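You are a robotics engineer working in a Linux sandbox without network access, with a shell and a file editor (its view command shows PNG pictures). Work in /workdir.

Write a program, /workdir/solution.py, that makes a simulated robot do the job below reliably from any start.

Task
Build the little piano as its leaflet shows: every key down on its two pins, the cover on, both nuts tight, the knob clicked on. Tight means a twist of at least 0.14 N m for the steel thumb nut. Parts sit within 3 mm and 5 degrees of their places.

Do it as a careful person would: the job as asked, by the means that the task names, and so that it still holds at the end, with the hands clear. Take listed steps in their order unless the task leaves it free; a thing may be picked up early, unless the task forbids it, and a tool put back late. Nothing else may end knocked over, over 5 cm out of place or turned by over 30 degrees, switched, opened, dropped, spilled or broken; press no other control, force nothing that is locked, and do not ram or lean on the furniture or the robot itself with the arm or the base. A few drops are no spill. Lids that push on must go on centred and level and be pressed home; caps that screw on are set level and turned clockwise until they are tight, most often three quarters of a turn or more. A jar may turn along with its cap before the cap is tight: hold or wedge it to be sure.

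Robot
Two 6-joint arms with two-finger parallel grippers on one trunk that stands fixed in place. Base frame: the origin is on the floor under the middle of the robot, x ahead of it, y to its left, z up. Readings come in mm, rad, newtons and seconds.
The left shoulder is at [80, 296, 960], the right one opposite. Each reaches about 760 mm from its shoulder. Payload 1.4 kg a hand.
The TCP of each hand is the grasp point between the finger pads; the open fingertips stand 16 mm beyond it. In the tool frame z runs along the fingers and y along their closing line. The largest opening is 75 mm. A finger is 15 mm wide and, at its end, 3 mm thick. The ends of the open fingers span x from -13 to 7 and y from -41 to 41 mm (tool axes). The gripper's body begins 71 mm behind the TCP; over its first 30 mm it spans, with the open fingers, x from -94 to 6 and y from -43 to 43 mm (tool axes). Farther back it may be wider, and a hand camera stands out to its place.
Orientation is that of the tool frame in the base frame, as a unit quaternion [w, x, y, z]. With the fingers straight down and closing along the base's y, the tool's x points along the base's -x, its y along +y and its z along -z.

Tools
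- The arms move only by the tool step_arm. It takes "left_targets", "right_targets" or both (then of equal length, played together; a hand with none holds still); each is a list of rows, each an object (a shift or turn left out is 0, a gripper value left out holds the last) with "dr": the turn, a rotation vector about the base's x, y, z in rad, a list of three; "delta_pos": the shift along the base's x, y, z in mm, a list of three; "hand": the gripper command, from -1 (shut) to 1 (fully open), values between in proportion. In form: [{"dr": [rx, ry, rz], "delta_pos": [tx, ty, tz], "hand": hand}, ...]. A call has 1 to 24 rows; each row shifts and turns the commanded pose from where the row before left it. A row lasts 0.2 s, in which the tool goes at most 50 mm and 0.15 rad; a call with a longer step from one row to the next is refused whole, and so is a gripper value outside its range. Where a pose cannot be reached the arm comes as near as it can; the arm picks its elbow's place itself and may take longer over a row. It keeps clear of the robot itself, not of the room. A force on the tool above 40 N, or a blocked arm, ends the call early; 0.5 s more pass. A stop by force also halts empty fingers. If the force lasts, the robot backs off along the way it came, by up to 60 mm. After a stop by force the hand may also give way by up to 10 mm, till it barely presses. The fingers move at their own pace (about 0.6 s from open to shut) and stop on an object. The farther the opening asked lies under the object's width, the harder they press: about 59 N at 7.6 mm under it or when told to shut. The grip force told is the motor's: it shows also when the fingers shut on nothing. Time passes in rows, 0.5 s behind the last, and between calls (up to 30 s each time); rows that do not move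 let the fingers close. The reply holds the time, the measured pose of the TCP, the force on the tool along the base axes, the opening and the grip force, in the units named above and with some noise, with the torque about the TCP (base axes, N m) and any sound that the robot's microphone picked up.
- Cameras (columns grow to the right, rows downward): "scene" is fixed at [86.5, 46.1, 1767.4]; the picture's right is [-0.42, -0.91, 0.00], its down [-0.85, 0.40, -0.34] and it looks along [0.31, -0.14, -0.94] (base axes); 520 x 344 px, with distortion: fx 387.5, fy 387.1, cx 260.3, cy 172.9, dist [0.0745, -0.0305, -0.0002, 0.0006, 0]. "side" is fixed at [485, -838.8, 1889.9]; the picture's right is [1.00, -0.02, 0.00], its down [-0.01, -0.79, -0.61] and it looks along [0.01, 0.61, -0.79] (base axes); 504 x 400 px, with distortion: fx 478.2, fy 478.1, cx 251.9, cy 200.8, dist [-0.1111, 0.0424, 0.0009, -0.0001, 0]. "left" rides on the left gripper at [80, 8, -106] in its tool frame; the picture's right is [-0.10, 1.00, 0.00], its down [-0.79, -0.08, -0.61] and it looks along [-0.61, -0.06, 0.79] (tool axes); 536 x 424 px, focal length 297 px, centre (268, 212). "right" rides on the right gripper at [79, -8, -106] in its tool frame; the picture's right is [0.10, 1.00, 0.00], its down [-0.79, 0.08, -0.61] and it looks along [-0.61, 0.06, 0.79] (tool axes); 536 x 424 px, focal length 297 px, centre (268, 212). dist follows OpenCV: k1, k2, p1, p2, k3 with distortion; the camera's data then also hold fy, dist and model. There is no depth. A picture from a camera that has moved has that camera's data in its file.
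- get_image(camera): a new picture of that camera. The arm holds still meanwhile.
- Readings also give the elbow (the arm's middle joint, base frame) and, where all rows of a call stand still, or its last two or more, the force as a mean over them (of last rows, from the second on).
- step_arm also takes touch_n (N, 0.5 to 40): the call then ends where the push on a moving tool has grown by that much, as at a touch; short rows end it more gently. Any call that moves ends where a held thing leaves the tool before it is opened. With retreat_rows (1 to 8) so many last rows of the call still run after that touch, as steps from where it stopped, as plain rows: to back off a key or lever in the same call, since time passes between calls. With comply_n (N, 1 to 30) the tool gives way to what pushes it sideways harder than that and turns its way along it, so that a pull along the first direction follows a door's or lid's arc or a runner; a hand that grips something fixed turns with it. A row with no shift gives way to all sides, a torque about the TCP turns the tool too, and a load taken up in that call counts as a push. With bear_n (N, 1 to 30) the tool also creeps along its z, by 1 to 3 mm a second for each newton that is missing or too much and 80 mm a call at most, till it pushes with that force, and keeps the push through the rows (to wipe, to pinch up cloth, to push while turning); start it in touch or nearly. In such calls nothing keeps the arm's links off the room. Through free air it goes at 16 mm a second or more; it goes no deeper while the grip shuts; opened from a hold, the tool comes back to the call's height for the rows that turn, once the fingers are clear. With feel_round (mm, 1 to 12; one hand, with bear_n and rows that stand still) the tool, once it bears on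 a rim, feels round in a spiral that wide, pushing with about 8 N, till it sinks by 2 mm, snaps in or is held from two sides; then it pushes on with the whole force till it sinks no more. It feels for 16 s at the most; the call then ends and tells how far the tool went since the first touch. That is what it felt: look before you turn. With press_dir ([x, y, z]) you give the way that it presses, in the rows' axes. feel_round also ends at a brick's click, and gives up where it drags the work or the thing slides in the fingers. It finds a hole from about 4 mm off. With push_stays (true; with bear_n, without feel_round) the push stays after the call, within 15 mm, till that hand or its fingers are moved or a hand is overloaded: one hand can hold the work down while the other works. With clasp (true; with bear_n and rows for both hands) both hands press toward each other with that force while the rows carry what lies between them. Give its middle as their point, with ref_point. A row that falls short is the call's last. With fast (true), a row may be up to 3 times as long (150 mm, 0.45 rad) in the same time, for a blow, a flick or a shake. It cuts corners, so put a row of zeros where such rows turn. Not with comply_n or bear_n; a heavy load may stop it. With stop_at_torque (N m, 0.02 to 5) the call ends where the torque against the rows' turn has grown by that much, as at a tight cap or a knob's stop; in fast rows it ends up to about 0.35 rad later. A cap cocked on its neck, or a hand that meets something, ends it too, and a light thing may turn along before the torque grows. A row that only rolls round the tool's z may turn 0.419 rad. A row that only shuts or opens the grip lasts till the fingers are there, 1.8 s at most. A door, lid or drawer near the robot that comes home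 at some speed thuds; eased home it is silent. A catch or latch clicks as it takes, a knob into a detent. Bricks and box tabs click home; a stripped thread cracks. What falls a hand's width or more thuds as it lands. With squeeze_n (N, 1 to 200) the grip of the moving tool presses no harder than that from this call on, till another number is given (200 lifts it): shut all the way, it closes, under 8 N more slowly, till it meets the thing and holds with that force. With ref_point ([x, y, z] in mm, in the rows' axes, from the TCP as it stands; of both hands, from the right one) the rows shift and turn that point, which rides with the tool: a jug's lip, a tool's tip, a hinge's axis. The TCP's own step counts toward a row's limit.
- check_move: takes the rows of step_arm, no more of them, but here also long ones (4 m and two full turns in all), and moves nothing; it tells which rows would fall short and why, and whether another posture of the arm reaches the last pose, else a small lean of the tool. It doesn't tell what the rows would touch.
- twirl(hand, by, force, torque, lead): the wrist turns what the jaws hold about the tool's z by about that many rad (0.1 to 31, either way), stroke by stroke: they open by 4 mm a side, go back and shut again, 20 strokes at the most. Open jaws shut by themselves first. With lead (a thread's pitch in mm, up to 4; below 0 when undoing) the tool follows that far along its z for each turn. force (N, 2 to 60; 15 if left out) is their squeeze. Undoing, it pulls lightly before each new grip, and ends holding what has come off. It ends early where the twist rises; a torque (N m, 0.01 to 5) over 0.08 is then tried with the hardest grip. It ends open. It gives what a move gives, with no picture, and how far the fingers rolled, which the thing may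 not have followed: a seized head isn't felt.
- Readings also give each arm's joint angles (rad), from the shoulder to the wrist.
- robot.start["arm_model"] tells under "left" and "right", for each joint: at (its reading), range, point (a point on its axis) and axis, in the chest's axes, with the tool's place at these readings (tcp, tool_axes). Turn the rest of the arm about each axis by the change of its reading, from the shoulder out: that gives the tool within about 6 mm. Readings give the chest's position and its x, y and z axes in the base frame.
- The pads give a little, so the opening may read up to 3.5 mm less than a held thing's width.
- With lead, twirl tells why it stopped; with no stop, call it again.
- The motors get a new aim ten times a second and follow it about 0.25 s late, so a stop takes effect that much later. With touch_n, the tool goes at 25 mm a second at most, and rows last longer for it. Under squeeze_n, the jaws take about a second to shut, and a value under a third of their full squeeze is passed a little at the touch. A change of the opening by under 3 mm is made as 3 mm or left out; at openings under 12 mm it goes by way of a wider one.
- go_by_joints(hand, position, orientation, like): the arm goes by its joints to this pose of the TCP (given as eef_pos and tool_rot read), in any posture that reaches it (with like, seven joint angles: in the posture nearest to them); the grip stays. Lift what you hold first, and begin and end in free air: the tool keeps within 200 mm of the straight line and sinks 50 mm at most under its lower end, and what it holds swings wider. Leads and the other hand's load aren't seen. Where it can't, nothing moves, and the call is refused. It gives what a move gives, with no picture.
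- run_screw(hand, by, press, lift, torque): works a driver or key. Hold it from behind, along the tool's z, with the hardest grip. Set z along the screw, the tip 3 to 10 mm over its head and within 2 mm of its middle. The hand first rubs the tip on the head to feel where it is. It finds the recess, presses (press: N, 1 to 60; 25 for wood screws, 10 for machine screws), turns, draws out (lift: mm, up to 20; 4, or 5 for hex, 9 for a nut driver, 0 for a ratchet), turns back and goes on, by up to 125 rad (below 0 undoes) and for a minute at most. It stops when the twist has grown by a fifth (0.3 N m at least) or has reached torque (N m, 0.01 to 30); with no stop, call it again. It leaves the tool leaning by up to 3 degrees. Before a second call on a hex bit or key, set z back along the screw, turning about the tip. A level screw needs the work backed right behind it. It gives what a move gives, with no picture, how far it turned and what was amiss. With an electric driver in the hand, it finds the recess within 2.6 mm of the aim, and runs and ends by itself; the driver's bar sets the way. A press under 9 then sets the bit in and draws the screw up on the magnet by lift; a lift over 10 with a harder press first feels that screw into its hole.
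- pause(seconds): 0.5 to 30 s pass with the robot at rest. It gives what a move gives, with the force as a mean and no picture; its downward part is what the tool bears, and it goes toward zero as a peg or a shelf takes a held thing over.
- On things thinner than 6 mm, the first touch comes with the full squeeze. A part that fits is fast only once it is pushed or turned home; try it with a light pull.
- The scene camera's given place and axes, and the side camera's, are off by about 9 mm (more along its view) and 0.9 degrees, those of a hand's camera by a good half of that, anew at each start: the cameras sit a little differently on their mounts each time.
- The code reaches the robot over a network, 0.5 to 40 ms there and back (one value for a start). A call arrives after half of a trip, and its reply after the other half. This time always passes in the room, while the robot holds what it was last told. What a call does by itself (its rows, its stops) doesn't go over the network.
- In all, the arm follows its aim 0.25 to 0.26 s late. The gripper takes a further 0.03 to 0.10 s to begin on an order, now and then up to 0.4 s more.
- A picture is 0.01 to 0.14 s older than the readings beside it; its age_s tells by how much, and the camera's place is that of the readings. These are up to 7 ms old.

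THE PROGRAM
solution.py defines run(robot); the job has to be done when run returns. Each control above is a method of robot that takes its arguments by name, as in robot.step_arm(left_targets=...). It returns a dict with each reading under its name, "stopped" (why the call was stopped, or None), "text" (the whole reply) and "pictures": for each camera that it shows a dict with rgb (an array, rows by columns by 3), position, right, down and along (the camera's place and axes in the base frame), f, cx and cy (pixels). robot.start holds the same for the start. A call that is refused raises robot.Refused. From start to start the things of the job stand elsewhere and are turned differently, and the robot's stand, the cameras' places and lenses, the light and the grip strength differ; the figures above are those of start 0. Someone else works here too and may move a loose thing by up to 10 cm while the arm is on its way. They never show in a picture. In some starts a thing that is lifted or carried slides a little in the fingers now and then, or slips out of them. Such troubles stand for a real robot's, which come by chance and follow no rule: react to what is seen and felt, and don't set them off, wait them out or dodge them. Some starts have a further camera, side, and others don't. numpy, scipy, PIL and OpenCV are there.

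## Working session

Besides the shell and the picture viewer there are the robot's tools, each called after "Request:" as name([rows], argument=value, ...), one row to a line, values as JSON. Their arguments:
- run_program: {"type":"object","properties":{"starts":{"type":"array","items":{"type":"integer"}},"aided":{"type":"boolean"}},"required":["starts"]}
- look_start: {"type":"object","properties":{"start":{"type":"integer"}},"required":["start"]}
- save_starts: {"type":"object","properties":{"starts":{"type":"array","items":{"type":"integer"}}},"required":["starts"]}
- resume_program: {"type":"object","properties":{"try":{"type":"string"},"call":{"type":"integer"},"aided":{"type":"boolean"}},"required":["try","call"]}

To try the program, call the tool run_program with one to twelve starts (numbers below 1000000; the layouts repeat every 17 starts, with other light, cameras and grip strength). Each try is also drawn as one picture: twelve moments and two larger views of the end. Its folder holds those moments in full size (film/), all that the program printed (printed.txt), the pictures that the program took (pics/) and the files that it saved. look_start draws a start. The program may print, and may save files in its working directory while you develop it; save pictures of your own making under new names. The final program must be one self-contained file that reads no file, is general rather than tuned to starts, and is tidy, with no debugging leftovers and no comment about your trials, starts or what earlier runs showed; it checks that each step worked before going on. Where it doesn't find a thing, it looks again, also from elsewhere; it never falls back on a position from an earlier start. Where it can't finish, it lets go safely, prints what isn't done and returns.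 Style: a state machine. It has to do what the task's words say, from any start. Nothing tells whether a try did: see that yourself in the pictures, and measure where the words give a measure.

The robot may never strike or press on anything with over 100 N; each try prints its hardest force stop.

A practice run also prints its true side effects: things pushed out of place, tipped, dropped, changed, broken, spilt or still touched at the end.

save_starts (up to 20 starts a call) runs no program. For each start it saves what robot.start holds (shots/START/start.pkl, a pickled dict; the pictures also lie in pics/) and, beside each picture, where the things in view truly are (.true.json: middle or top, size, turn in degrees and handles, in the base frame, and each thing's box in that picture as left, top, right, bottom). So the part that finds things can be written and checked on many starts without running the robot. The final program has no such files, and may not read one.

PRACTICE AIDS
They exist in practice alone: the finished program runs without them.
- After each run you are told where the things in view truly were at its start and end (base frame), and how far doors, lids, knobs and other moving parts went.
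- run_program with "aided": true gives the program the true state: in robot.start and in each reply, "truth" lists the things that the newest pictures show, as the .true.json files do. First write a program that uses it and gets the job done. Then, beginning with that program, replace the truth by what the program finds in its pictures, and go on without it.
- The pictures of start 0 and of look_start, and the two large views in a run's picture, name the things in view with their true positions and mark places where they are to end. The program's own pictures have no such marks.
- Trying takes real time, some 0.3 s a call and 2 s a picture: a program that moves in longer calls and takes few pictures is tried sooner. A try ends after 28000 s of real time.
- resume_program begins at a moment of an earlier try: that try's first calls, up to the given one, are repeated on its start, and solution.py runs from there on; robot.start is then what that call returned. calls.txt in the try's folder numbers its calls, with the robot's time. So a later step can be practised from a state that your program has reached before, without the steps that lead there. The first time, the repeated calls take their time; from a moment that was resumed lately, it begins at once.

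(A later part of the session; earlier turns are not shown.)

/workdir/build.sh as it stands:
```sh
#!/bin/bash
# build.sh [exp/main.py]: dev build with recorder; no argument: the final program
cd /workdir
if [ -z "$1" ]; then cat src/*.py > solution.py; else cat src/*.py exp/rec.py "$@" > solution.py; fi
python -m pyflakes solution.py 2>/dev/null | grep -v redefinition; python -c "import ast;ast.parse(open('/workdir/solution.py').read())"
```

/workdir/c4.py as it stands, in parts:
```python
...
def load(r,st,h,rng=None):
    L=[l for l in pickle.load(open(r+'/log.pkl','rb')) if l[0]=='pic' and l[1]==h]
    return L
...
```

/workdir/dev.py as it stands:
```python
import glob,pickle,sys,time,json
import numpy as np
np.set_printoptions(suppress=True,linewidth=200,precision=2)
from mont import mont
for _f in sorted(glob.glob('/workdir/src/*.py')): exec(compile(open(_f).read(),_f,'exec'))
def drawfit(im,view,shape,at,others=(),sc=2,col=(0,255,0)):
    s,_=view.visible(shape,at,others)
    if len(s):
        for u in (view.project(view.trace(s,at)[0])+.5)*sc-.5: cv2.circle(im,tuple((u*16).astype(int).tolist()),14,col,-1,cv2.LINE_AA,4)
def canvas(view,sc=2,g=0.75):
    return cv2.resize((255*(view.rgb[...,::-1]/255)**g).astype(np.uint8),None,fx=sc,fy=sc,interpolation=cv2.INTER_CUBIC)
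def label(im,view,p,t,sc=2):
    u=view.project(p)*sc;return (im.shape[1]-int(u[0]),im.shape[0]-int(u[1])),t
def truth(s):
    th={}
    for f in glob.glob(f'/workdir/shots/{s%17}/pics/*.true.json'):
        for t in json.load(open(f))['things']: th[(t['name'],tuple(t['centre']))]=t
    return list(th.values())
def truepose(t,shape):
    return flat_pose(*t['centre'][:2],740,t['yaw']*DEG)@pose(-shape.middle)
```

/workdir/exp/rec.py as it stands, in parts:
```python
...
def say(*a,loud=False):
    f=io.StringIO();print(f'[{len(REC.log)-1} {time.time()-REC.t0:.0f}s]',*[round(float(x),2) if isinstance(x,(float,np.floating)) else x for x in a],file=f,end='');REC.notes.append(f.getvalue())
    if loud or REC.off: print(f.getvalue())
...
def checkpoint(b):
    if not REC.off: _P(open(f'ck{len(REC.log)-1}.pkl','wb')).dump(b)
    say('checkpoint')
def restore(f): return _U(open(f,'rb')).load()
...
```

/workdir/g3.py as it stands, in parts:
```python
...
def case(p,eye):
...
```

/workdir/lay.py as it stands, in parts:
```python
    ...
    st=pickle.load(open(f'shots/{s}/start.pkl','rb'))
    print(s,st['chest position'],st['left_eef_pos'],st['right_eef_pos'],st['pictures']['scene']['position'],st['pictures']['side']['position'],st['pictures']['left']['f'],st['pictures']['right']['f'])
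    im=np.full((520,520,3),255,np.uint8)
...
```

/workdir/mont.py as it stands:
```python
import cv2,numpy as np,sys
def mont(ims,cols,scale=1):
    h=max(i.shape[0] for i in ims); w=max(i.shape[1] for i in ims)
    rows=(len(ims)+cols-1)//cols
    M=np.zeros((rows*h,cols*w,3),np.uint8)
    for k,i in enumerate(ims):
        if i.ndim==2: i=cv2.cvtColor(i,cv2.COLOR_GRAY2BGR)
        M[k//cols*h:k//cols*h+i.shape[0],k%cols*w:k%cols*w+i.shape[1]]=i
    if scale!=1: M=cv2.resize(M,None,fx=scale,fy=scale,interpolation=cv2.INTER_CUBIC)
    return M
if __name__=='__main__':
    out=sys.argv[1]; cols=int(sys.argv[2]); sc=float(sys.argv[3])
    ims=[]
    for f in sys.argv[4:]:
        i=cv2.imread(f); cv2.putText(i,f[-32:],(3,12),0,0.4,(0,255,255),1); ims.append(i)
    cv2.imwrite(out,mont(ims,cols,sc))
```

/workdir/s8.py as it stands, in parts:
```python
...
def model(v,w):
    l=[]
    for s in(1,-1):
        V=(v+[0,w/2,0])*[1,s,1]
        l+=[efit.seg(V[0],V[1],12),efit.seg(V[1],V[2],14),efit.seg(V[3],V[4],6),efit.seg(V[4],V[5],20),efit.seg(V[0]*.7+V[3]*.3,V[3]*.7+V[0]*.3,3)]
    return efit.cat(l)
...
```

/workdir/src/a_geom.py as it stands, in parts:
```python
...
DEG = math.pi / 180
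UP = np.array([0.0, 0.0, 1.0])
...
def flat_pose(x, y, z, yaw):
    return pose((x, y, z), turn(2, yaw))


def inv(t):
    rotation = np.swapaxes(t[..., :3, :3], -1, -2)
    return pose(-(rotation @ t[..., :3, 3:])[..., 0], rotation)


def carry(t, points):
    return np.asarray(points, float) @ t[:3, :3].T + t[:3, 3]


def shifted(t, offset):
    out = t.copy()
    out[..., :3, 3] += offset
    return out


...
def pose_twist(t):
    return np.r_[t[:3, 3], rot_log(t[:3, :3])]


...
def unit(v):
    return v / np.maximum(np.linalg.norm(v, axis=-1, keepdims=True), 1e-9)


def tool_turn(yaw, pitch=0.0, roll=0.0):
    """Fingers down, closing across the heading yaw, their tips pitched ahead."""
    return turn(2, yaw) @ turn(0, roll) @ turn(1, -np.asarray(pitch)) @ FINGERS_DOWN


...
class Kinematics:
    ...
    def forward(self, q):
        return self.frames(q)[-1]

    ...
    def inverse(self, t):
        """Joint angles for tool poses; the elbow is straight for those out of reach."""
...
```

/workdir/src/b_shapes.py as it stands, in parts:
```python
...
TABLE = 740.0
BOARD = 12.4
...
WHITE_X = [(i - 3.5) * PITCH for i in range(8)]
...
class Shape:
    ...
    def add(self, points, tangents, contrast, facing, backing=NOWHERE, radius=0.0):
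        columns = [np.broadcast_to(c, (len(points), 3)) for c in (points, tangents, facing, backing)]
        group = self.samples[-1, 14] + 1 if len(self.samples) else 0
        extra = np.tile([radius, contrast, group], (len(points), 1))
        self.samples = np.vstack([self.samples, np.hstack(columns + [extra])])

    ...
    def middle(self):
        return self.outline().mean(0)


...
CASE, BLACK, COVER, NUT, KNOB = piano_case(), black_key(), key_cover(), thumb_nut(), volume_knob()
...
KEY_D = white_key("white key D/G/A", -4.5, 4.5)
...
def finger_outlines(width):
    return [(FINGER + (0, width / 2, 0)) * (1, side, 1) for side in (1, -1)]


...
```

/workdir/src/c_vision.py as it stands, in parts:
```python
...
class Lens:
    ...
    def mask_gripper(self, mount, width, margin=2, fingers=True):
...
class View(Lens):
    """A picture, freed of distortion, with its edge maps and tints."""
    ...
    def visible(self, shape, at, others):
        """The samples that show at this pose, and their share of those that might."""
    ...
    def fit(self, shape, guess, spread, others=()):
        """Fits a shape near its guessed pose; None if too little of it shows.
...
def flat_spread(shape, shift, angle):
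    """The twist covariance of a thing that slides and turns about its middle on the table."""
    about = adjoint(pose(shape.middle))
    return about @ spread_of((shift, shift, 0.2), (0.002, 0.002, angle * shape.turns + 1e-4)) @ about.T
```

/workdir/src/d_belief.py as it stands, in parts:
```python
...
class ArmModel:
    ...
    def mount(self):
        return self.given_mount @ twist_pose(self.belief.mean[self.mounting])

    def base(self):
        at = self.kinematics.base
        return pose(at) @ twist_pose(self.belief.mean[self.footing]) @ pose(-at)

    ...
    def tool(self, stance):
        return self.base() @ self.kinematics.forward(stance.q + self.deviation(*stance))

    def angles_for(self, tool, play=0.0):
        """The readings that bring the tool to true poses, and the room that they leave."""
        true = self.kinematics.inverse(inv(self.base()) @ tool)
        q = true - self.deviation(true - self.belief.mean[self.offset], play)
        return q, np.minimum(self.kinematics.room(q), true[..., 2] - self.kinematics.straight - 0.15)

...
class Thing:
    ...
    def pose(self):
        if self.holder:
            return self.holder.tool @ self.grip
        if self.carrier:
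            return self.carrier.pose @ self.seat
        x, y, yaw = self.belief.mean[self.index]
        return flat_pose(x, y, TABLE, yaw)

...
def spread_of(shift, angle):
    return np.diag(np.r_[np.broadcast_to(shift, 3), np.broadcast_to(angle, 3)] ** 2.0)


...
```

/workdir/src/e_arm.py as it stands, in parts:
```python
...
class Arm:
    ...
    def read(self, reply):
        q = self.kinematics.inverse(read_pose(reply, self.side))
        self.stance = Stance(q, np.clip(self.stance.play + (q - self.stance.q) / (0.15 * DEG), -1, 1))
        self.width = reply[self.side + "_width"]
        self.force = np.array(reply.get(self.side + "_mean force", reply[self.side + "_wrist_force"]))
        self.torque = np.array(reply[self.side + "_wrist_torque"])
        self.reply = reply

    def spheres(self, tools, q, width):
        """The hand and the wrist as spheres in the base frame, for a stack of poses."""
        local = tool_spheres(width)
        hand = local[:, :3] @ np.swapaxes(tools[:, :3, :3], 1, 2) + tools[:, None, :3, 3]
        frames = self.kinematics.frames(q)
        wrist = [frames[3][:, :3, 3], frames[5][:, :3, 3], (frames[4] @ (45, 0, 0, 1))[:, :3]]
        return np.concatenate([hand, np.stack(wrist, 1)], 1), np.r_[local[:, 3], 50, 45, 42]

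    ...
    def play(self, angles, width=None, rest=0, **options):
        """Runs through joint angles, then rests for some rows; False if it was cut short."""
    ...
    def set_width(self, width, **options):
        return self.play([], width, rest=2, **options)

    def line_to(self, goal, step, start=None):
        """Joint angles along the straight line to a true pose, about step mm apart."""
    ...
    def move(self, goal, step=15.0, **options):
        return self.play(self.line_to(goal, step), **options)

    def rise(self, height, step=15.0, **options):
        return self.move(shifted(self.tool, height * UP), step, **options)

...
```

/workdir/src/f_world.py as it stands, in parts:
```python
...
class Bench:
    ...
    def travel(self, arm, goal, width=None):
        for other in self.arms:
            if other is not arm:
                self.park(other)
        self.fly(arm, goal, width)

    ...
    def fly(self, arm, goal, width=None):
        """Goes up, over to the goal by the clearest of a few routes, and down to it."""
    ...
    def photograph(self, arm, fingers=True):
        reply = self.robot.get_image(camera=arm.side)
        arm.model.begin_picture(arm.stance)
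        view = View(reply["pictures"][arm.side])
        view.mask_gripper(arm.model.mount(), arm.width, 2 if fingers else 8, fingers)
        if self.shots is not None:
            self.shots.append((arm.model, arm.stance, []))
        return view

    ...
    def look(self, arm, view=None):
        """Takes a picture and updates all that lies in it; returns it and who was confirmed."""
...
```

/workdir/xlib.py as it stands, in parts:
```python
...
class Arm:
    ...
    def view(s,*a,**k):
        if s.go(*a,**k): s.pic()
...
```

```bash
cd /workdir; cat runs/008_start1/notes.txt; echo; ls runs/008_start1 runs/008_start1/pics | head -20; python - <<'E'
from dev import *
L=pickle.load(open('runs/008_start1/log.pkl','rb'))
print([ (k,len(v)) for n,kw,o in L[1:40] for k,v in kw.items() if k.endswith('targets')])
t=set()
for n,k,o in L[1:]:
    for l in o['text'].split('\n'):
        if l.split(':')[0] not in o and 'allow' not in l: t.add(l[:150])
print(list(t)[:10])
E
```

```text
[3 8s] case [447.99 -53.59] -89.33 leaflet [681.42 -59.29] -90.37
[24 50s] calibrated left [ 0.33  0.42 -0.32  3.6  -0.79 -1.3 ]
[45 92s] calibrated right [ 1.28  0.77  0.11 -2.65 -1.13 -1.24]
[126 438s] survey False ['white key D/G/A', 'cover'] 18
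[126 438s] case [508.27 -46.06] -87.76 21 0
[126 438s] white key D/G/A [361.24 -96.77] -88.17 4 0
[126 438s] white key C/F [ 402.11 -229.12] 99.33 3 0
[126 438s] knob [474.69 105.6 ] -0.11 2 0
[126 438s] white key C/F [347.04 146.8 ] -92.16 4 0
[126 438s] white key E/B [359.62 104.29] -87.7 5 0
[126 438s] black key [459.92 230.05] 12.54 5 0
[126 438s] white key D/G/A [360.38  54.31] -90.09 5 0
[126 438s] nut [270.79  82.27] -0.01 2 0
[126 438s] top white key [357.31  -5.05] -81.16 3 0
[126 438s] black key [615.3  159.18] 175.48 2 0
[126 438s] black key [548.53 218.44] -169.81 2 0
[126 438s] black key [491.18 319.81] 93.5 4 0
[126 438s] black key [345.7  217.31] -24.04 3 0
[126 438s] white key E/B [ 335.06 -345.15] -135.73 2 0
[126 438s] nut [ 412.54 -342.64] -0.02 1 0
[126 438s] nut [383.08 460.5 ] -0.06 6 0
[126 438s] nut [381.34 580.97] 0.01 0 0
[126 438s] nut [382.14 520.79] 0.06 0 0
[126 438s] leaflet [770.18 -59.86] -90.37 0 0
[126 438s] checkpoint
runs/008_start1:
calls.txt
ck126.pkl
film
film.png
log.pkl
notes.txt
pics
printed.txt
solution.py

runs/008_start1/pics:
000_left.json
000_left.png
000_right.json
000_right.png
000_scene.json
000_scene.png
000_side.json
000_side.png
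[('left_targets', 21), ('right_targets', 20), ('left_targets', 24), ('left_targets', 7), ('left_targets', 20), ('left_targets', 24), ('left_targets', 11), ('left_targets', 21), ('left_targets', 24), ('left_targets', 24), ('left_targets', 24), ('left_targets', 24), ('left_targets', 2), ('left_targets', 24), ('left_targets', 24), ('left_targets', 1), ('left_targets', 24), ('left_targets', 1), ('right_targets', 24), ('right_targets', 2), ('right_targets', 18), ('right_targets', 24), ('right_targets', 24), ('right_targets', 22), ('right_targets', 22), ('right_targets', 24)]
[]
```

```bash
cd /workdir; cat >> dev.py <<'E'
exec(open('/workdir/exp/rec.py').read())
def load(d,ck=None):
    import re
    L=pickle.load(open(d+'/log.pkl','rb'))
    ck=ck or max(glob.glob(d+'/ck*.pkl'),key=lambda f:int(re.findall(r'ck(\d+)',f)[0]))
    return L,restore(ck)
def views(L,b,lo=0,hi=10**9):
    """yields (call,arm,view) with arm.stance set"""
    for a in b.arms: a.read(L[0][2])
    for i,(n,kw,o) in enumerate(L):
        if isinstance(o,str): continue
        if 'left_eef_pos' in o:
            for a in b.arms: a.read(o)
        if n=='get_image' and kw['camera'] in('left','right') and lo<=i<=hi:
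            a=b.arms[kw['camera']=='right'];v=View(o['pictures'][a.side]);v.mask_gripper(a.model.mount(),a.width);yield i,a,v
def up(im,t=''):
    im=cv2.rotate(im,cv2.ROTATE_180);cv2.putText(im,str(t),(3,14),0,.5,(0,255,255),1);return im
E
cat > t1.py <<'E'
from dev import *
L,b=load('runs/008_start1');ims=[]
cov=flat_pose(577,-303,740,-53*DEG)@pose(-COVER.middle);key=flat_pose(281,-214,740,-164*DEG)@pose(-KEY_D.middle)
for i,a,v in views(L,b):
    C=a.camera;show=0;im=canvas(v,1)
    for sh,T in ((COVER,cov),(KEY_D,key)):
        if v.visible(sh,inv(C)@T,())[1]>.75:
            f=v.fit(sh,inv(C)@T,flat_spread(sh,4,.03)+spread_of(1,.005));print(i,sh.name,round(f.support,2),round(f.seen,2),np.linalg.norm(carry(f.pose,sh.middle)).round());drawfit(im,v,sh,f.pose,(),1);show=1
    if show: ims.append(up(im,i))
cv2.imwrite('v/a.png',mont(ims[:6],3))
E
python t1.py
```

```text
11 cover 0.69 1.0 572.0
11 white key D/G/A 0.81 0.96 460.0
56 white key D/G/A 0.88 0.85 436.0
```

```bash
cd /workdir; cat > t1.py <<'E'
from dev import *
L,b=load('runs/008_start1');ims=[]
for i,a,v in views(L,b):
    C=a.camera;d=C[:3,2];p=C[:3,3]+d*(740-C[2,3])/d[2]
    print(i,a.side[0],C[:3,3].round(),p[:2].round(),end=' | ')
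E
python t1.py
```

```text
6 l [ 343. -121.  968.] [638.  42.] | 8 l [ 401.  115. 1042.] [519.  69.] | 11 l [353. 201. 925.] [ 499. -112.] | 13 l [401.  21. 981.] [ 337. -102.] | 16 l [425. 125. 987.] [485. 120.] | 20 l [ 350.    2. 1016.] [370. -60.] | 24 l [ 461.  132. 1048.] [541. 122.] | 29 r [410. -70. 980.] [639. -95.] | 31 r [ 423. -129. 1018.] [ 486. -135.] | 34 r [407. -92. 981.] [354. -22.] | 36 r [ 464. -344.  988.] [492. 137.] | 38 r [ 520.  -53. 1014.] [431. 153.] | 42 r [ 339. -165.  975.] [ 467. -190.] | 45 r [ 310.  -64. 1014.] [613. 112.] | 47 r [ 275. -127.  968.] [359. -87.] | 49 r [ 338. -111.  951.] [486. -93.] | 53 l [ 468.  168. 1005.] [442. 223.] | 56 l [296. 175. 935.] [424.  38.] | 59 l [299.  24. 989.] [373.  41.] | 61 l [378. -89. 987.] [550. -27.] | 63 l [546. 175. 983.] [667. 276.] | 65 l [511. 145. 938.] [645. 250.] | 68 l [296. 253. 991.] [351. 255.] | 70 l [432. 235. 978.] [390. 174.] | 75 r [ 572. -257.  978.] [ 606. -169.] | 79 r [ 449. -341.  962.] [ 414. -418.] | 82 r [ 324. -316. 1014.] [ 330. -250.] | 85 l [509. 312. 978.] [562. 386.] | 89 r [ 565. -131.  994.] [583. -56.] | 94 l [427. 411. 994.] [368. 510.] | 98 l [521.  84. 960.] [549.  11.] | 101 l [280. 420. 958.] [275. 278.] | 103 l [275. 394. 947.] [371. 298.] | 106 l [435. 367. 973.] [441. 318.] | 109 l [425. 350. 976.] [550. 425.] | 112 l [194. -94. 991.] [ 299. -153.] | 115 l [306. 353. 966.] [379. 304.] | 118 l [430. 388. 945.] [461. 509.] | 122 r [ 549. -424.  989.] [ 628. -511.] | 126 r [ 574. -141.  959.] [596.  49.] | 
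```

```bash
cd /workdir; cat > t1.py <<'E'
from dev import *
L,b=load('runs/008_start1');ims=[]
cov=flat_pose(577,-303,740,-53*DEG)@pose(-COVER.middle);key=flat_pose(281,-214,740,-164*DEG)@pose(-KEY_D.middle)
for i,a,v in views(L,b):
    if i not in (75,82,94,112,122,79): continue
    C=a.camera;im=canvas(v,1);im[v.free==0]//=2
    for sh,T in ((COVER,cov),(KEY_D,key)): drawfit(im,v,sh,inv(C)@T,(),1)
    ims.append(up(im,i))
cv2.imwrite('v/a.png',mont(ims[:6],3))
E
python t1.py
```

```text
(no output)
```

View /workdir/v/a.png

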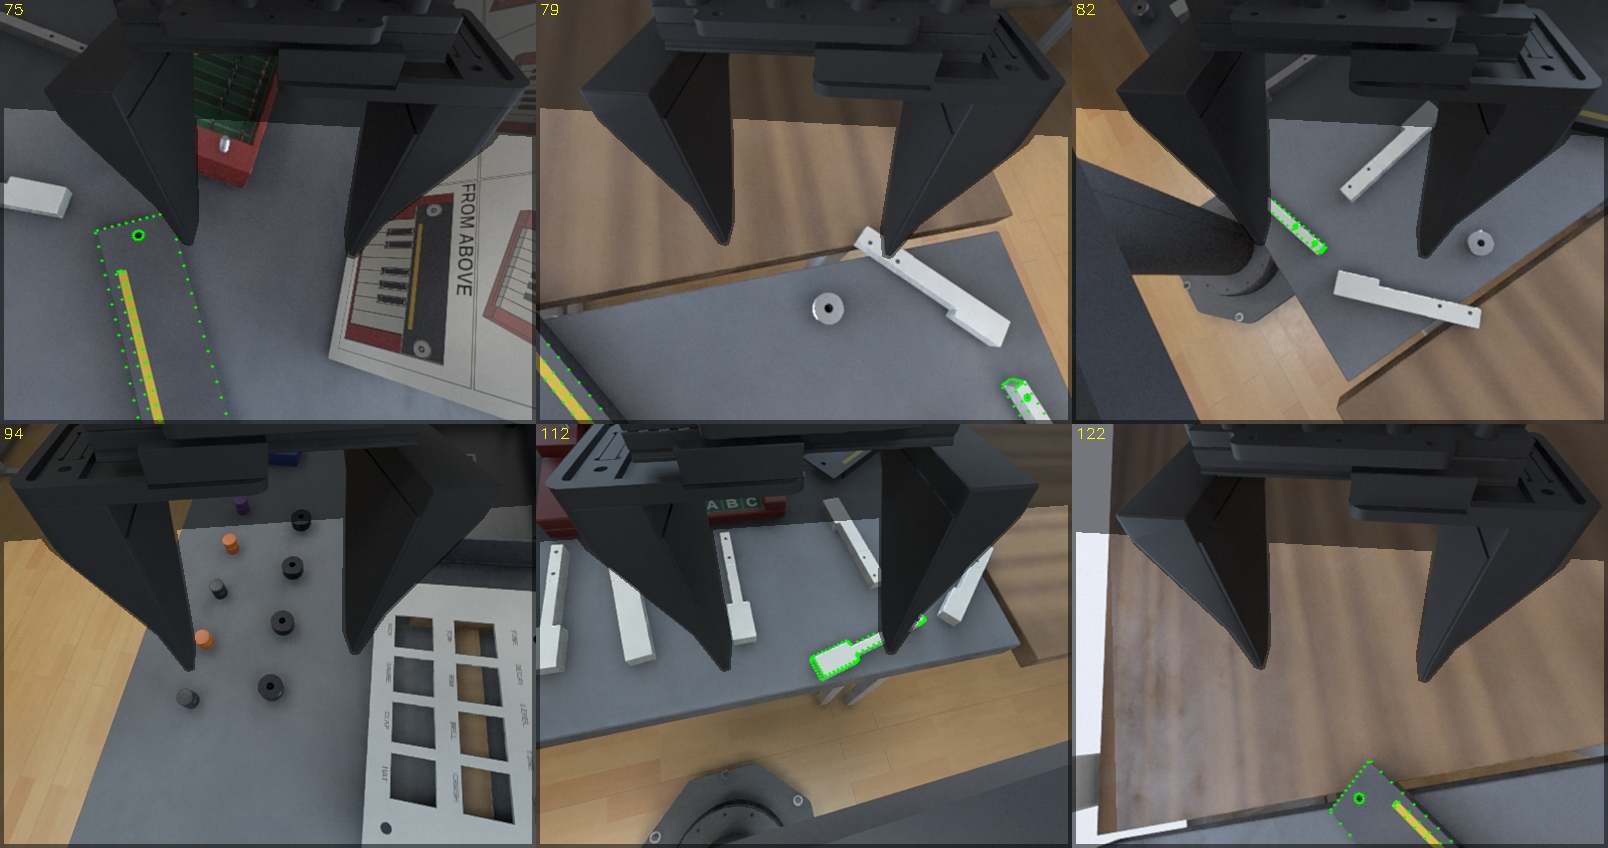

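```bash
cd /workdir; cat > exp/x1.py <<'E'
def near(b,x,y): return min(b.parts,key=lambda t:np.linalg.norm(t.middle[:2]-(x,y)))
def low(a): return carry(a.tool,finger_outlines(a.width)[0][2:4])[:,2].min()-TABLE
def main(robot):
    b=restore('/workdir/runs/008_start1/ck126.pkl');b.shots=None;L,R=b.arms
    for a,xy in ((R,(290,-100)),(L,(400,0))):
        break
    for a,xy,p in ((R,(470,-240),15),(L,(420,185),0)):
        T=pose((*xy,TABLE+45),tool_turn(0,p*DEG));b.travel(a,T,0);b.look(a)
        a.move(shifted(T,-22*UP),5,rest=2)
        for k in range(16):
            a.play([a.kinematics.inverse(shifted(a.kinematics.forward(a.aim),-1.5*UP))],rest=2)
            say(a.side,'aim',a.kinematics.forward(a.aim)[2,3]-a.kinematics.forward(a.stance.q)[2,3],'low',low(a),a.force)
            if a.force[2]>12: break
        b.photograph(a);a.rise(60)
    key=near(b,360,54);a=L
    G=key.pose@pose((0,-35,17),tool_turn(90*DEG))
    b.travel(a,shifted(G,50*UP),30);b.look(a)
    G=key.pose@pose((0,-35,17),tool_turn(90*DEG));a.move(shifted(G,18*UP),8,rest=2);b.look(a)
    G=key.pose@pose((0,-35,17),tool_turn(90*DEG));a.move(G,4,rest=2);say('off',(inv(key.pose)@a.tool)[:3,3],low(a));b.photograph(a)
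    a.set_width(0);say('shut',a.width,a.reply['left_finger_force'],(inv(key.pose)@a.tool)[:3,3]);b.photograph(a)
    key.grip=inv(a.tool)@key.pose;key.holder=a;a.held=key
    a.rise(60,8,rest=2);b.photograph(a);checkpoint(b)
    b.fly(a,pose((400,60,960),tool_turn(0.3,35*DEG,-50*DEG)));say(a.stance.q/DEG);b.photograph(a)
    # the right camera looks at the underside
    tgt=key.pose[:3,3];n=-key.pose[:3,2];rng=np.random.default_rng(0);best=None
    for k in range(20000):
        T=pose(tgt+rng.uniform((-150,-250,-130),(150,-60,100)),Rotation.random(random_state=rng).as_matrix());C=T@R.model.mount()
        d=C[:3,3]-tgt;loc=carry(inv(C),tgt)
        if loc[2]<70 or abs(loc[0]/loc[2])>.6 or not -.6<loc[1]/loc[2]<-.1 or unit(d)@n<.35: continue
        q,room=R.model.angles_for(T)
        if room<.1: continue
        c,r=R.spheres(T[None],q[None],75);c2,r2=L.spheres(L.tool[None],L.stance.q[None],10)
        c2=np.r_[c2[0],carry(key.pose,[(0,y,6) for y in range(-100,21,20)])];r2=np.r_[r2,[10]*7]
        if (np.linalg.norm(c[0][:,None]-c2,axis=2)-r[:,None]-r2).min()<25 or (c[0,:,2]-r).min()<800: continue
        s=unit(d)@n/np.linalg.norm(d)
        if best is None or s>best[0]: best=s,T,np.linalg.norm(d),unit(d)@n
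    say(best[2:]);b.fly(R,shifted(best[1],(0,-60,0)),75);R.move(best[1],rest=3);b.photograph(R)
E
./build.sh exp/x1.py
```

```text
(no output)
```

Request:
resume_program(try="008_start1", call=126)

```text
start 1: the program ran to its end; ended at 553 s after 60 calls; force stops 0; side effects: ky white1 is still touched; picture: runs/009_start1/film.png
truly, at the start (base frame, mm): red piano case middle [508.0, -53.0, 766.0], turned -89.0 degrees; white piano key middle [400.0, -234.0, 746.0], turned 98.0 degrees; white piano key middle [362.0, 50.0, 746.0], turned -91.0 degrees; white piano key middle [331.0, -349.0, 746.0], turned -136.0 degrees; white piano key middle [350.0, 142.0, 746.0], turned -93.0 degrees; white piano key middle [361.0, -101.0, 746.0], turned -89.0 degrees; white piano key middle [278.0, -218.0, 746.0], turned -165.0 degrees; white piano key middle [362.0, 100.0, 746.0], turned -88.0 degrees; white piano key middle [358.0, -9.0, 746.0], turned -82.0 degrees; black piano key middle [552.0, 212.0, 750.0], turned -170.0 degrees; black piano key middle [618.0, 152.0, 750.0], turned 175.0 degrees; black piano key middle [464.0, 224.0, 750.0], turned 12.0 degrees; black piano key middle [496.0, 313.0, 750.0], turned 93.0 degrees; black piano key middle [350.0, 213.0, 750.0], turned -25.0 degrees; grey key cover middle [575.0, -310.0, 747.0], turned -54.0 degrees; steel thumb nut middle [273.0, 79.0, 747.0], turned -95.0 degrees
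truly, at the end (base frame, mm): red piano case middle [508.0, -53.0, 766.0], turned -89.0 degrees; white piano key middle [400.0, -234.0, 746.0], turned 98.0 degrees; white piano key middle [407.0, 46.0, 950.0], turned -74.0 degrees; white piano key middle [331.0, -349.0, 746.0], turned -136.0 degrees; white piano key middle [350.0, 142.0, 746.0], turned -93.0 degrees; white piano key middle [361.0, -101.0, 746.0], turned -89.0 degrees; white piano key middle [278.0, -218.0, 746.0], turned -165.0 degrees; white piano key middle [362.0, 100.0, 746.0], turned -88.0 degrees; white piano key middle [358.0, -9.0, 746.0], turned -82.0 degrees; black piano key middle [552.0, 212.0, 750.0], turned -170.0 degrees; black piano key middle [618.0, 152.0, 750.0], turned 175.0 degrees; black piano key middle [464.0, 224.0, 750.0], turned 12.0 degrees; black piano key middle [496.0, 313.0, 750.0], turned 93.0 degrees; black piano key middle [350.0, 213.0, 750.0], turned -25.0 degrees; grey key cover middle [575.0, -310.0, 747.0], turned -54.0 degrees; steel thumb nut middle [273.0, 79.0, 747.0], turned -95.0 degrees
```

```bash
cd /workdir; cat runs/009_start1/notes.txt | cut -c1-110; cat > pm.py <<'E'
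# pm.py run cols scale i j k ... : montage of the n-th pictures of a run (upright); optional crop via env CROP=x0,y0,x1,y1
from dev import *
L=pickle.load(open(glob.glob('runs/'+sys.argv[1]+'*')[0]+'/log.pkl','rb'));P={i:list(o['pictures'].values())[0]['rgb'] for i,(n,k,o) in enumerate(L) if n=='get_image'}
K=list(P);ims=[];sc=float(sys.argv[3]);c=[int(x) for x in os.environ.get('CROP','0,0,536,424').split(',')]
for a in sys.argv[4:]:
    i=K[int(a)] if int(a)<0 else int(a);im=cv2.rotate((255*(P[i][...,::-1]/255)**.75).astype(np.uint8),cv2.ROTATE_180)[c[1]:c[3],c[0]:c[2]];im=cv2.resize(im,None,fx=sc,fy=sc,interpolation=cv2.INTER_CUBIC);cv2.putText(im,str(i),(3,14),0,.5,(0,255,255),1);ims.append(im)
cv2.imwrite('v/a.png',mont(ims,int(sys.argv[2])))
E
python pm.py 009 3 1 -6 -5 -4 -3 -2 -1
```

```text
[5 10s] right aim -2.79 low 10.01 [0.26 0.12 0.57]
[6 10s] right aim -2.8 low 8.64 [-0.38  0.04  0.94]
[7 11s] right aim -2.91 low 7.31 [-0.49 -0.12  0.9 ]
[8 12s] right aim -3.42 low 6.42 [ 0.05 -0.19  0.96]
[9 13s] right aim -2.83 low 4.45 [0.3  0.43 1.05]
[10 13s] right aim -3.14 low 3.36 [-0.73  0.17  0.95]
[11 14s] right aim -2.05 low 0.84 [-0.31 -0.07  0.86]
[12 15s] right aim -2.46 low -0.18 [0.13 0.04 0.93]
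[13 16s] right aim -3.27 low -0.76 [-0.64  0.13  1.92]
[14 17s] right aim -4.68 low -0.8 [ 0.8  -0.22  2.78]
[15 18s] right aim -6.09 low -0.8 [-0.42  0.38  3.07]
[16 19s] right aim -7.39 low -0.9 [-0.48  0.05  4.78]
[17 19s] right aim -8.8 low -0.9 [-0.74 -0.21  5.16]
[18 20s] right aim -10.11 low -0.99 [-1.25 -0.27  6.6 ]
[19 21s] right aim -11.52 low -0.99 [0.14 0.53 6.28]
[20 22s] right aim -12.82 low -1.08 [-1.43  0.53  7.34]
[27 34s] left aim -2.03 low 9.95 [ 0.02 -0.25  0.76]
[28 35s] left aim -1.67 low 8.09 [-1.45  0.71  0.89]
[29 36s] left aim -2.1 low 6.96 [-0.05 -0.1   0.73]
[30 37s] left aim -0.84 low 4.24 [0.13 0.32 0.66]
[31 37s] left aim -1.37 low 3.14 [-0.12 -0.1   1.35]
[32 38s] left aim -1.01 low 1.27 [-1.07  0.62  1.08]
[33 39s] left aim -1.45 low 0.17 [-0.53  0.65  0.86]
[34 40s] left aim -2.78 low -0.03 [-1.83  1.06  1.93]
[35 41s] left aim -4.12 low -0.22 [-0.69  0.79  2.32]
[36 41s] left aim -5.55 low -0.33 [-0.51  0.52  3.1 ]
[37 42s] left aim -6.89 low -0.53 [-1.    0.21  3.58]
[38 43s] left aim -8.23 low -0.73 [-2.7   1.02  4.49]
[39 44s] left aim -9.66 low -0.76 [-2.23  1.01  5.46]
[40 45s] left aim -11.1 low -0.86 [-2.36  1.07  6.42]
[41 46s] left aim -12.54 low -0.96 [-2.73  1.23  6.42]
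[42 46s] left aim -14.08 low -0.99 [-2.05  0.98  7.33]
[49 55s] off [  0.72 -34.28  18.15] 4.76
[51 57s] shut 7.7 50.5 [  0.44 -34.74  16.94]
[54 62s] checkpoint
[55 68s] [ -31.02   -6.47   47.37 -102.16    0.26   65.46]
[56 71s] (np.float64(191.17399432032116), np.float64(0.6963859945247762))
```

View /workdir/v/a.png

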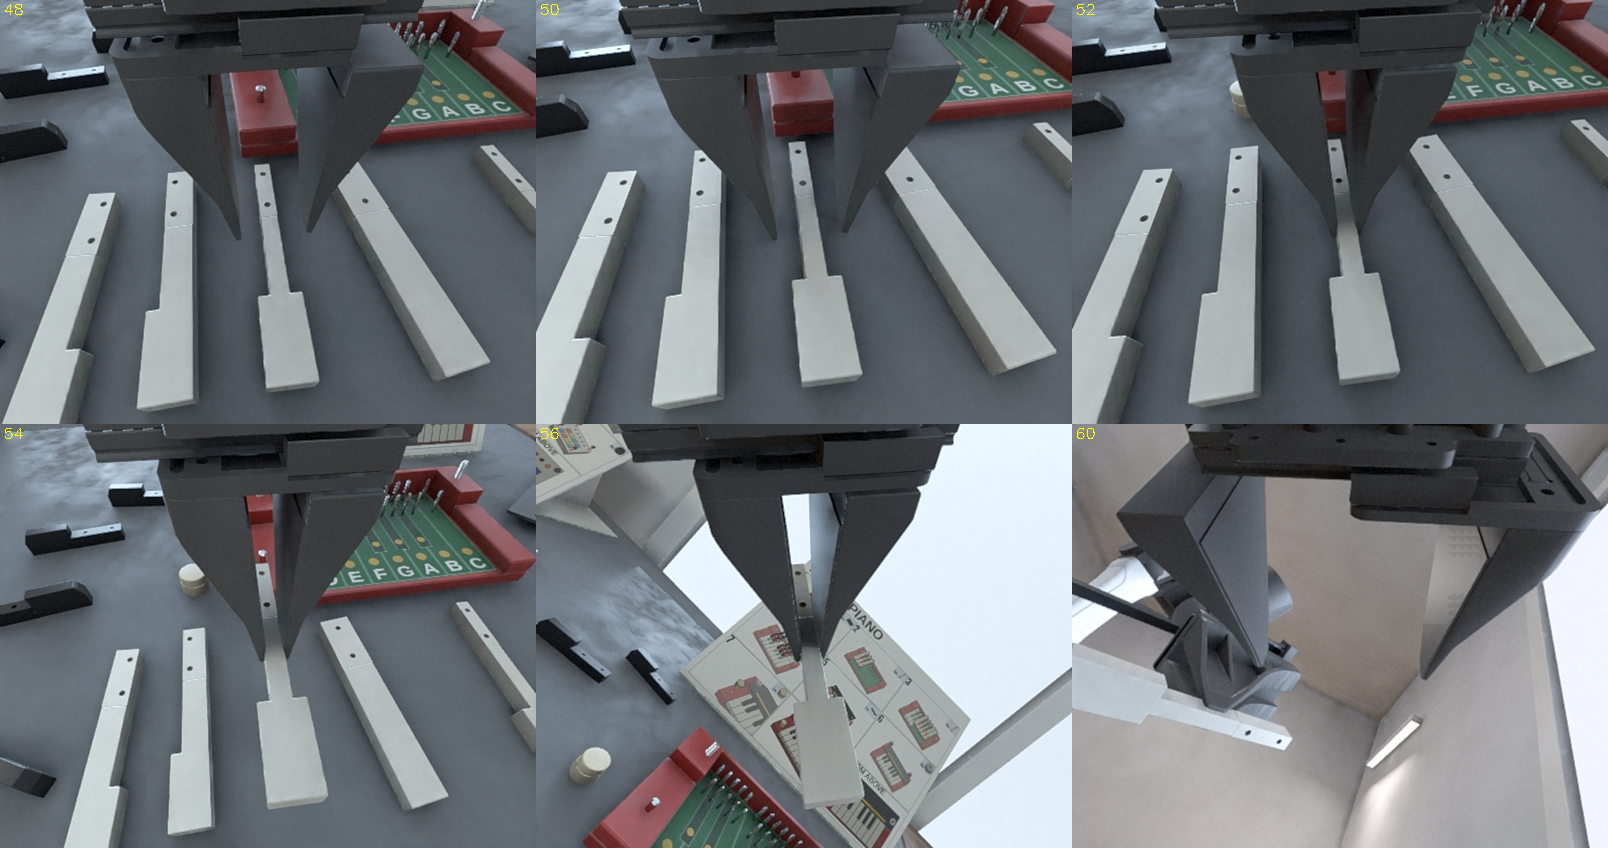

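```bash
cd /workdir; python - <<'E'
from dev import *
L=pickle.load(open('runs/009_start1/log.pkl','rb'))
def P(i,x0,y0,x1,y1,sc): return cv2.resize(cv2.rotate(list(L[i][2]['pictures'].values())[0]['rgb'][...,::-1],cv2.ROTATE_180)[y0:y1,x0:x1],None,fx=sc,fy=sc,interpolation=cv2.INTER_CUBIC)
cv2.imwrite('v/a.png',mont([P(60,130,275,230,335,7),P(56,110,295,285,400,4)],2))
E
```

```text
(no output)
```

View /workdir/v/a.png

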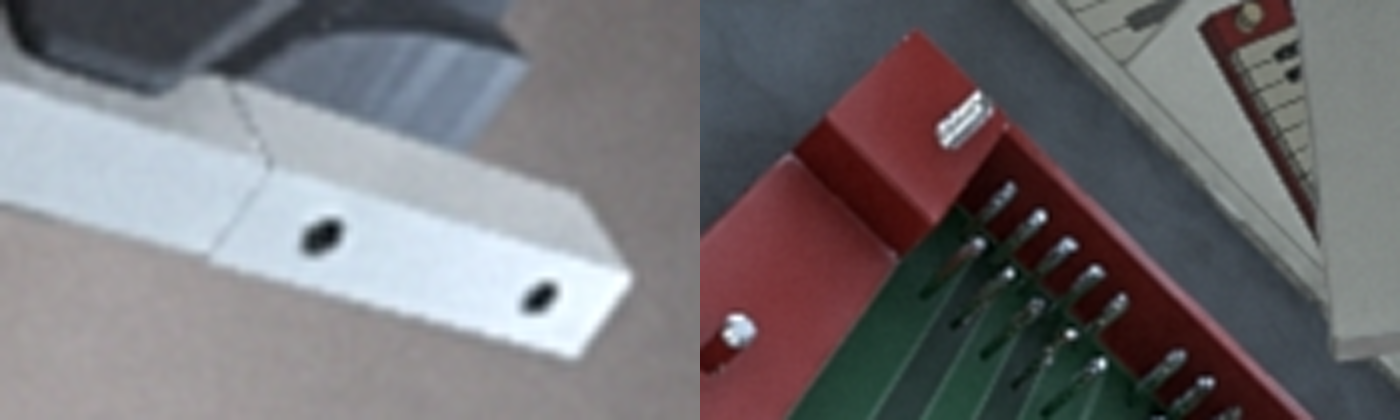

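```bash
cd /workdir; head -3 runs/009_start1/calls.txt; tail -8 runs/009_start1/calls.txt; ls runs/009_start1; cat > exp/h.py <<'E'
def near(b,x,y): return min(b.parts,key=lambda t:np.linalg.norm(t.middle[:2]-(x,y)))
def low(a): return carry(a.tool,finger_outlines(a.width)[0][2:4])[:,2].min()-TABLE
def refit(b,a,view,sp=((.4,1.5,1),(.02,.01,.01))):
    t=a.held;g=inv(a.model.mount())@t.grip
    f=view.fit(t.shape,g,spread_of(*sp))
    d=pose_twist(inv(g)@f.pose);t.grip=a.model.mount()@f.pose;say('  refit',f.support,f.seen,d[:3],d[3:]/DEG)
def look(b,a):
    v=b.photograph(a)
    if a.held: refit(b,a,v)
    before=inv(b.case.pose)@a.tool;_,seen=b.look(a,v);say('  look',b.case in seen,(inv(b.case.pose)@a.tool-before)[:3,3]);return v
def rel(b,t,seat):
    d=pose_twist(inv(b.case.pose@seat)@t.pose);return np.r_[d[:3],d[3:]/DEG]
def nudge(a,goal,gain=1,rest=1):
    want=a.line_to(goal,1000)[-1];return a.play([a.aim+gain*(want-a.stance.q)],rest=rest)
E
cat > exp/x2.py <<'E'
def main(robot):
    b=restore('/workdir/runs/009_start1/ck54.pkl');b.shots=None;L,R=b.arms;a=L;key=a.held
    look(b,a);seat=pose((WHITE_X[1],100,BOARD))
    goal=lambda h,dx=0,dy=0: b.case.pose@shifted(seat,(dx,dy,h))@inv(key.grip)
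    say('room',a.model.angles_for(goal(20))[1])
    b.fly(a,goal(45));look(b,a);say(rel(b,key,seat))
    a.move(goal(26),4,rest=2);look(b,a);say(rel(b,key,seat))
    for k in range(5):
        nudge(a,goal(22),.7);say(rel(b,key,seat))
    look(b,a);say(rel(b,key,seat));checkpoint(b)
    for k in range(16):
        r=rel(b,key,seat);a.play([a.kinematics.inverse(shifted(a.kinematics.forward(a.aim),b.case.pose[:3,:3]@(-.4*r[0],-.4*r[1],-1.2)))],rest=1);say(rel(b,key,seat),a.force)
    look(b,a);say(rel(b,key,seat))
E
./build.sh exp/h.py exp/x2.py
```

```text
1 4.8 s step_arm
2 9.3 s step_arm
3 9.3 s get_image
179 534.2 s step_arm
180 534.2 s get_image
181 539.6 s step_arm
182 539.6 s get_image
183 546.6 s step_arm
184 550.9 s step_arm
185 553.0 s step_arm
186 553.0 s get_image
calls.txt
ck54.pkl
film
film.png
log.pkl
notes.txt
pics
printed.txt
solution.py
```

Request:
resume_program(try="009_start1", call=180)

```text
start 1: the program ran to its end; ended at 563 s after 28 calls; force stops 0; side effects: ky case is still touched; ky white1 is still touched; picture: runs/010_start1/film.png
truly, at the start (base frame, mm): red piano case middle [508.0, -53.0, 766.0], turned -89.0 degrees; white piano key middle [400.0, -234.0, 746.0], turned 98.0 degrees; white piano key middle [362.0, 50.0, 746.0], turned -91.0 degrees; white piano key middle [331.0, -349.0, 746.0], turned -136.0 degrees; white piano key middle [350.0, 142.0, 746.0], turned -93.0 degrees; white piano key middle [361.0, -101.0, 746.0], turned -89.0 degrees; white piano key middle [278.0, -218.0, 746.0], turned -165.0 degrees; white piano key middle [362.0, 100.0, 746.0], turned -88.0 degrees; white piano key middle [358.0, -9.0, 746.0], turned -82.0 degrees; black piano key middle [552.0, 212.0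, 750.0], turned -170.0 degrees; black piano key middle [618.0, 152.0, 750.0], turned 175.0 degrees; black piano key middle [464.0, 224.0, 750.0], turned 12.0 degrees; black piano key middle [496.0, 313.0, 750.0], turned 93.0 degrees; black piano key middle [350.0, 213.0, 750.0], turned -25.0 degrees; grey key cover middle [575.0, -310.0, 747.0], turned -54.0 degrees; steel thumb nut middle [273.0, 79.0, 747.0], turned -95.0 degrees
truly, at the end (base frame, mm): red piano case middle [508.0, -52.0, 766.0], turned -89.0 degrees; white piano key middle [400.0, -234.0, 746.0], turned 98.0 degrees; white piano key middle [461.0, 20.0, 769.0], turned -89.0 degrees; white piano key middle [331.0, -349.0, 746.0], turned -136.0 degrees; white piano key middle [350.0, 142.0, 746.0], turned -93.0 degrees; white piano key middle [361.0, -101.0, 746.0], turned -89.0 degrees; white piano key middle [278.0, -218.0, 746.0], turned -165.0 degrees; white piano key middle [362.0, 100.0, 746.0], turned -88.0 degrees; white piano key middle [358.0, -9.0, 746.0], turned -82.0 degrees; black piano key middle [552.0, 212.0, 750.0], turned -170.0 degrees; black piano key middle [618.0, 152.0, 750.0], turned 175.0 degrees; black piano key middle [464.0, 224.0, 750.0], turned 12.0 degrees; black piano key middle [496.0, 313.0, 750.0], turned 93.0 degrees; black piano key middle [350.0, 213.0, 750.0], turned -25.0 degrees; grey key cover middle [575.0, -310.0, 747.0], turned -54.0 degrees; steel thumb nut middle [273.0, 79.0, 747.0], turned -95.0 degrees
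```

```bash
cd /workdir; cat runs/010_start1/notes.txt | cut -c1-110
```

```text
[1 1s]   refit 0.88 0.8 [ 0.25  0.13 -0.67] [-0.18  0.03  0.22]
[1 1s]   look True [-0.7   0.29  0.21]
[1 1s] room -0.24
[3 8s]   refit 0.88 0.8 [ 0.04 -0.03  0.15] [-0.11 -0.06 -0.04]
[3 8s]   look False [0. 0. 0.]
[3 8s] [-24.53 -39.87  17.99  -1.29   0.69  -0.09]
[5 13s]   refit 0.87 0.8 [0.01 0.16 0.  ] [ 1.05 -0.04  0.1 ]
[5 13s]   look False [0. 0. 0.]
[5 13s] [-23.12 -34.51  13.99   0.64   0.08   0.11]
[6 15s] [-23.24 -33.5   23.01   0.93  -0.22   0.11]
[7 16s] [-23.07 -33.2   26.02   1.11  -0.32   0.13]
[8 17s] [-20.18 -30.01  30.94   1.83  -1.26  -0.22]
[9 19s] [-14.94 -24.51  26.86   2.92  -2.49  -0.33]
[10 21s] [-23.05 -36.41   8.19  -0.02  -0.55  -0.1 ]
[11 22s]   refit 0.91 0.79 [0.09 0.24 0.6 ] [ 0.34 -0.06  0.08]
[11 22s]   look False [0. 0. 0.]
[11 22s] [-22.97 -36.17   8.8    0.31  -0.61  -0.02]
[11 22s] checkpoint
[12 24s] [-23.12 -36.41   8.4    0.31  -0.61  -0.05] [-10.9   6.8   6.6]
[13 25s] [-23.   -36.49   8.64   0.23  -0.64  -0.12] [-17.4  10.6   8.6]
[14 27s] [-23.12 -36.23   8.71   0.3   -0.6   -0.11] [-12.9   7.5  10.1]
[15 28s] [-23.03 -36.09   8.7    0.3   -0.6   -0.12] [-9.1  5.1  8.9]
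[16 30s] [-23.41 -36.26   7.7    0.21  -0.62  -0.  ] [-13.8   9.2   9.3]
[17 31s] [-22.92 -35.54   8.24   0.35  -0.76  -0.11] [-3.8  2.5  8. ]
[18 33s] [-23.36 -36.11   7.6    0.22  -0.66  -0.11] [-13.2   7.5   9.8]
[19 34s] [-23.52 -36.33   6.97   0.18  -0.64  -0.11] [-16.4   9.9  11.5]
[20 36s] [-23.29 -35.99   7.54   0.22  -0.66  -0.11] [-13.4   7.7  13.7]
[21 37s] [-23.55 -36.03   7.3    0.12  -0.64   0.  ] [-14.3   9.9  13.7]
[22 38s] [-23.45 -35.85   7.03   0.11  -0.76  -0.1 ] [-12.1   7.   13.5]
[23 40s] [-23.45 -35.85   6.9    0.11  -0.76  -0.1 ] [-12.3   7.4  13.6]
[24 41s] [-23.58 -36.03   6.36   0.08  -0.74   0.  ] [-14.8   9.6  14.2]
[25 42s] [-23.23 -35.41   6.38   0.2   -0.85   0.01] [-10.2   5.7  15.1]
[26 43s] [-23.56 -36.15   6.29  -0.13  -0.99   0.02] [-19.8  12.1  16.2]
[27 45s] [-23.49 -36.31   5.69  -0.16  -1.09  -0.09] [-20.2  12.3  16.3]
[28 46s]   refit 0.9 0.77 [ 0.01  0.15 -0.13] [ 0.21 -0.09  0.05]
[28 46s]   look True [-1.79 -5.81  0.45]
[28 46s] [-25.49 -42.03   5.88  -0.17  -1.19   0.33]
```

```bash
cd /workdir; cat > t2.py <<'E'
from dev import *
def grips(ys,x,pitches,rolls,h=2.5,across=90):
    out=[]
    for y in ys:
      for d in (0,180):
        for p in pitches:
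          for r in rolls:
            R=tool_turn((across+d)*DEG,p*DEG,r*DEG);tip=R@(5.8,0,13.35);out.append((pose(np.array((*(y if across!=90 else (x,y)),h+abs(np.sin(r*DEG))*10))-tip,R),p,r))
    return out
for s in range(17):
    st=pickle.load(open(f'shots/{s}/start.pkl','rb'));K=[Kinematics(st['arm_model'][h],st['chest position']) for h in('left','right')];line=[]
    for t in truth(s):
        n=t['name']
        if 'case' in n: 
            T=truepose(t,CASE);line.insert(0,f"case {t['yaw']:.0f} "+str([int(np.linalg.norm(carry(T,p)[:2]-k.base[:2])) for k in K for p in((-73,60,0),(73,60,0))]));continue
        if 'white piano' in n: T=truepose(t,KEY_D);G=lambda P,R:grips(range(-90,11,10),0,P,R)
        elif 'black piano' in n: T=truepose(t,BLACK);G=lambda P,R:grips(range(-55,11,10),0,P,R)
        elif 'cover' in n: T=truepose(t,COVER);G=lambda P,R:grips([(x,0) for x in range(-80,81,20)],0,P,R,5,0)
        elif 'steel' in n: T=truepose(t,NUT);G=lambda P,R:sum([grips([(0,0)],0,P,R,3,a) for a in range(0,180,15) if a!=90],[])
        else: continue
        lev=None
        for k,(P,R) in enumerate((((0,),(0,)),((-15,0,15,30),(0,)),((-15,0,15,30,38,45),(0,)),((0,15,30,45),(-20,-10,10,20)),((0,15,30,45),(-40,-30,30,40)))):
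            g=np.array([x[0] for x in G(P,R)])
            if any((kk.room(kk.inverse(T@g))>.05).any() for kk in K): lev=k;break
        if lev!=0: line.append(f"{n[0]}{lev}"+(f"({min(int(np.linalg.norm(np.array(t['centre'][:2])-k.base[:2])) for k in K)})" if lev not in(1,) else ''))
    print(s,' '.join(line))
print(K[0].limits/DEG,K[0].straight/DEG,K[0].links)
E
python t2.py
```

```text
0 case -46 [465, 598, 632, 644] w1 w1 wNone(728) g1
1 case -89 [530, 623, 544, 478] b3(577)
2 case -83 [573, 696, 434, 413] b1
3 case -44 [477, 610, 647, 665] w1 g2(718) s1
4 case -49 [446, 580, 601, 605] w2(670) g1 s4(713)
5 case -55 [449, 568, 653, 636] w1 g3(716)
6 case -47 [525, 666, 562, 597] w1 g3(722) s1
7 case -45 [434, 564, 652, 656] w2(622) w3(648) gNone(719) s1
8 case 135 [622, 479, 566, 536] w1 g1 s2(623)
9 case -138 [607, 539, 744, 599] w2(655) w3(685) g2(716)
10 case -37 [578, 724, 552, 624] w3(707) b2(647) g2(657) s2(617)
11 case -45 [408, 546, 582, 589] w1 g4(714) s1
12 case 157 [626, 481, 624, 545] w1 g3(686)
13 case -135 [522, 465, 688, 542] w1 w1 g3(728) s2(670)
14 case -48 [474, 611, 590, 606] w1 b1 gNone(733)
15 case -56 [439, 562, 619, 601] g2(657)
16 case -88 [734, 861, 416, 448] b1
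[[-173.    148.  ]
 [ -88.    118.  ]
 [ -61.92   85.  ]
 [-178.     -2.  ]
 [ -88.     88.  ]
 [-118.    118.  ]] -76.24139137244356 [[  20.01    0.      0.  ]
 [  -0.04    0.    264.  ]
 [ 245.04   -0.     60.  ]
 [  -0.04    0.    -73.91]
 [   0.      0.      0.  ]
 [ -43.93   -0.   -166.38]]
```

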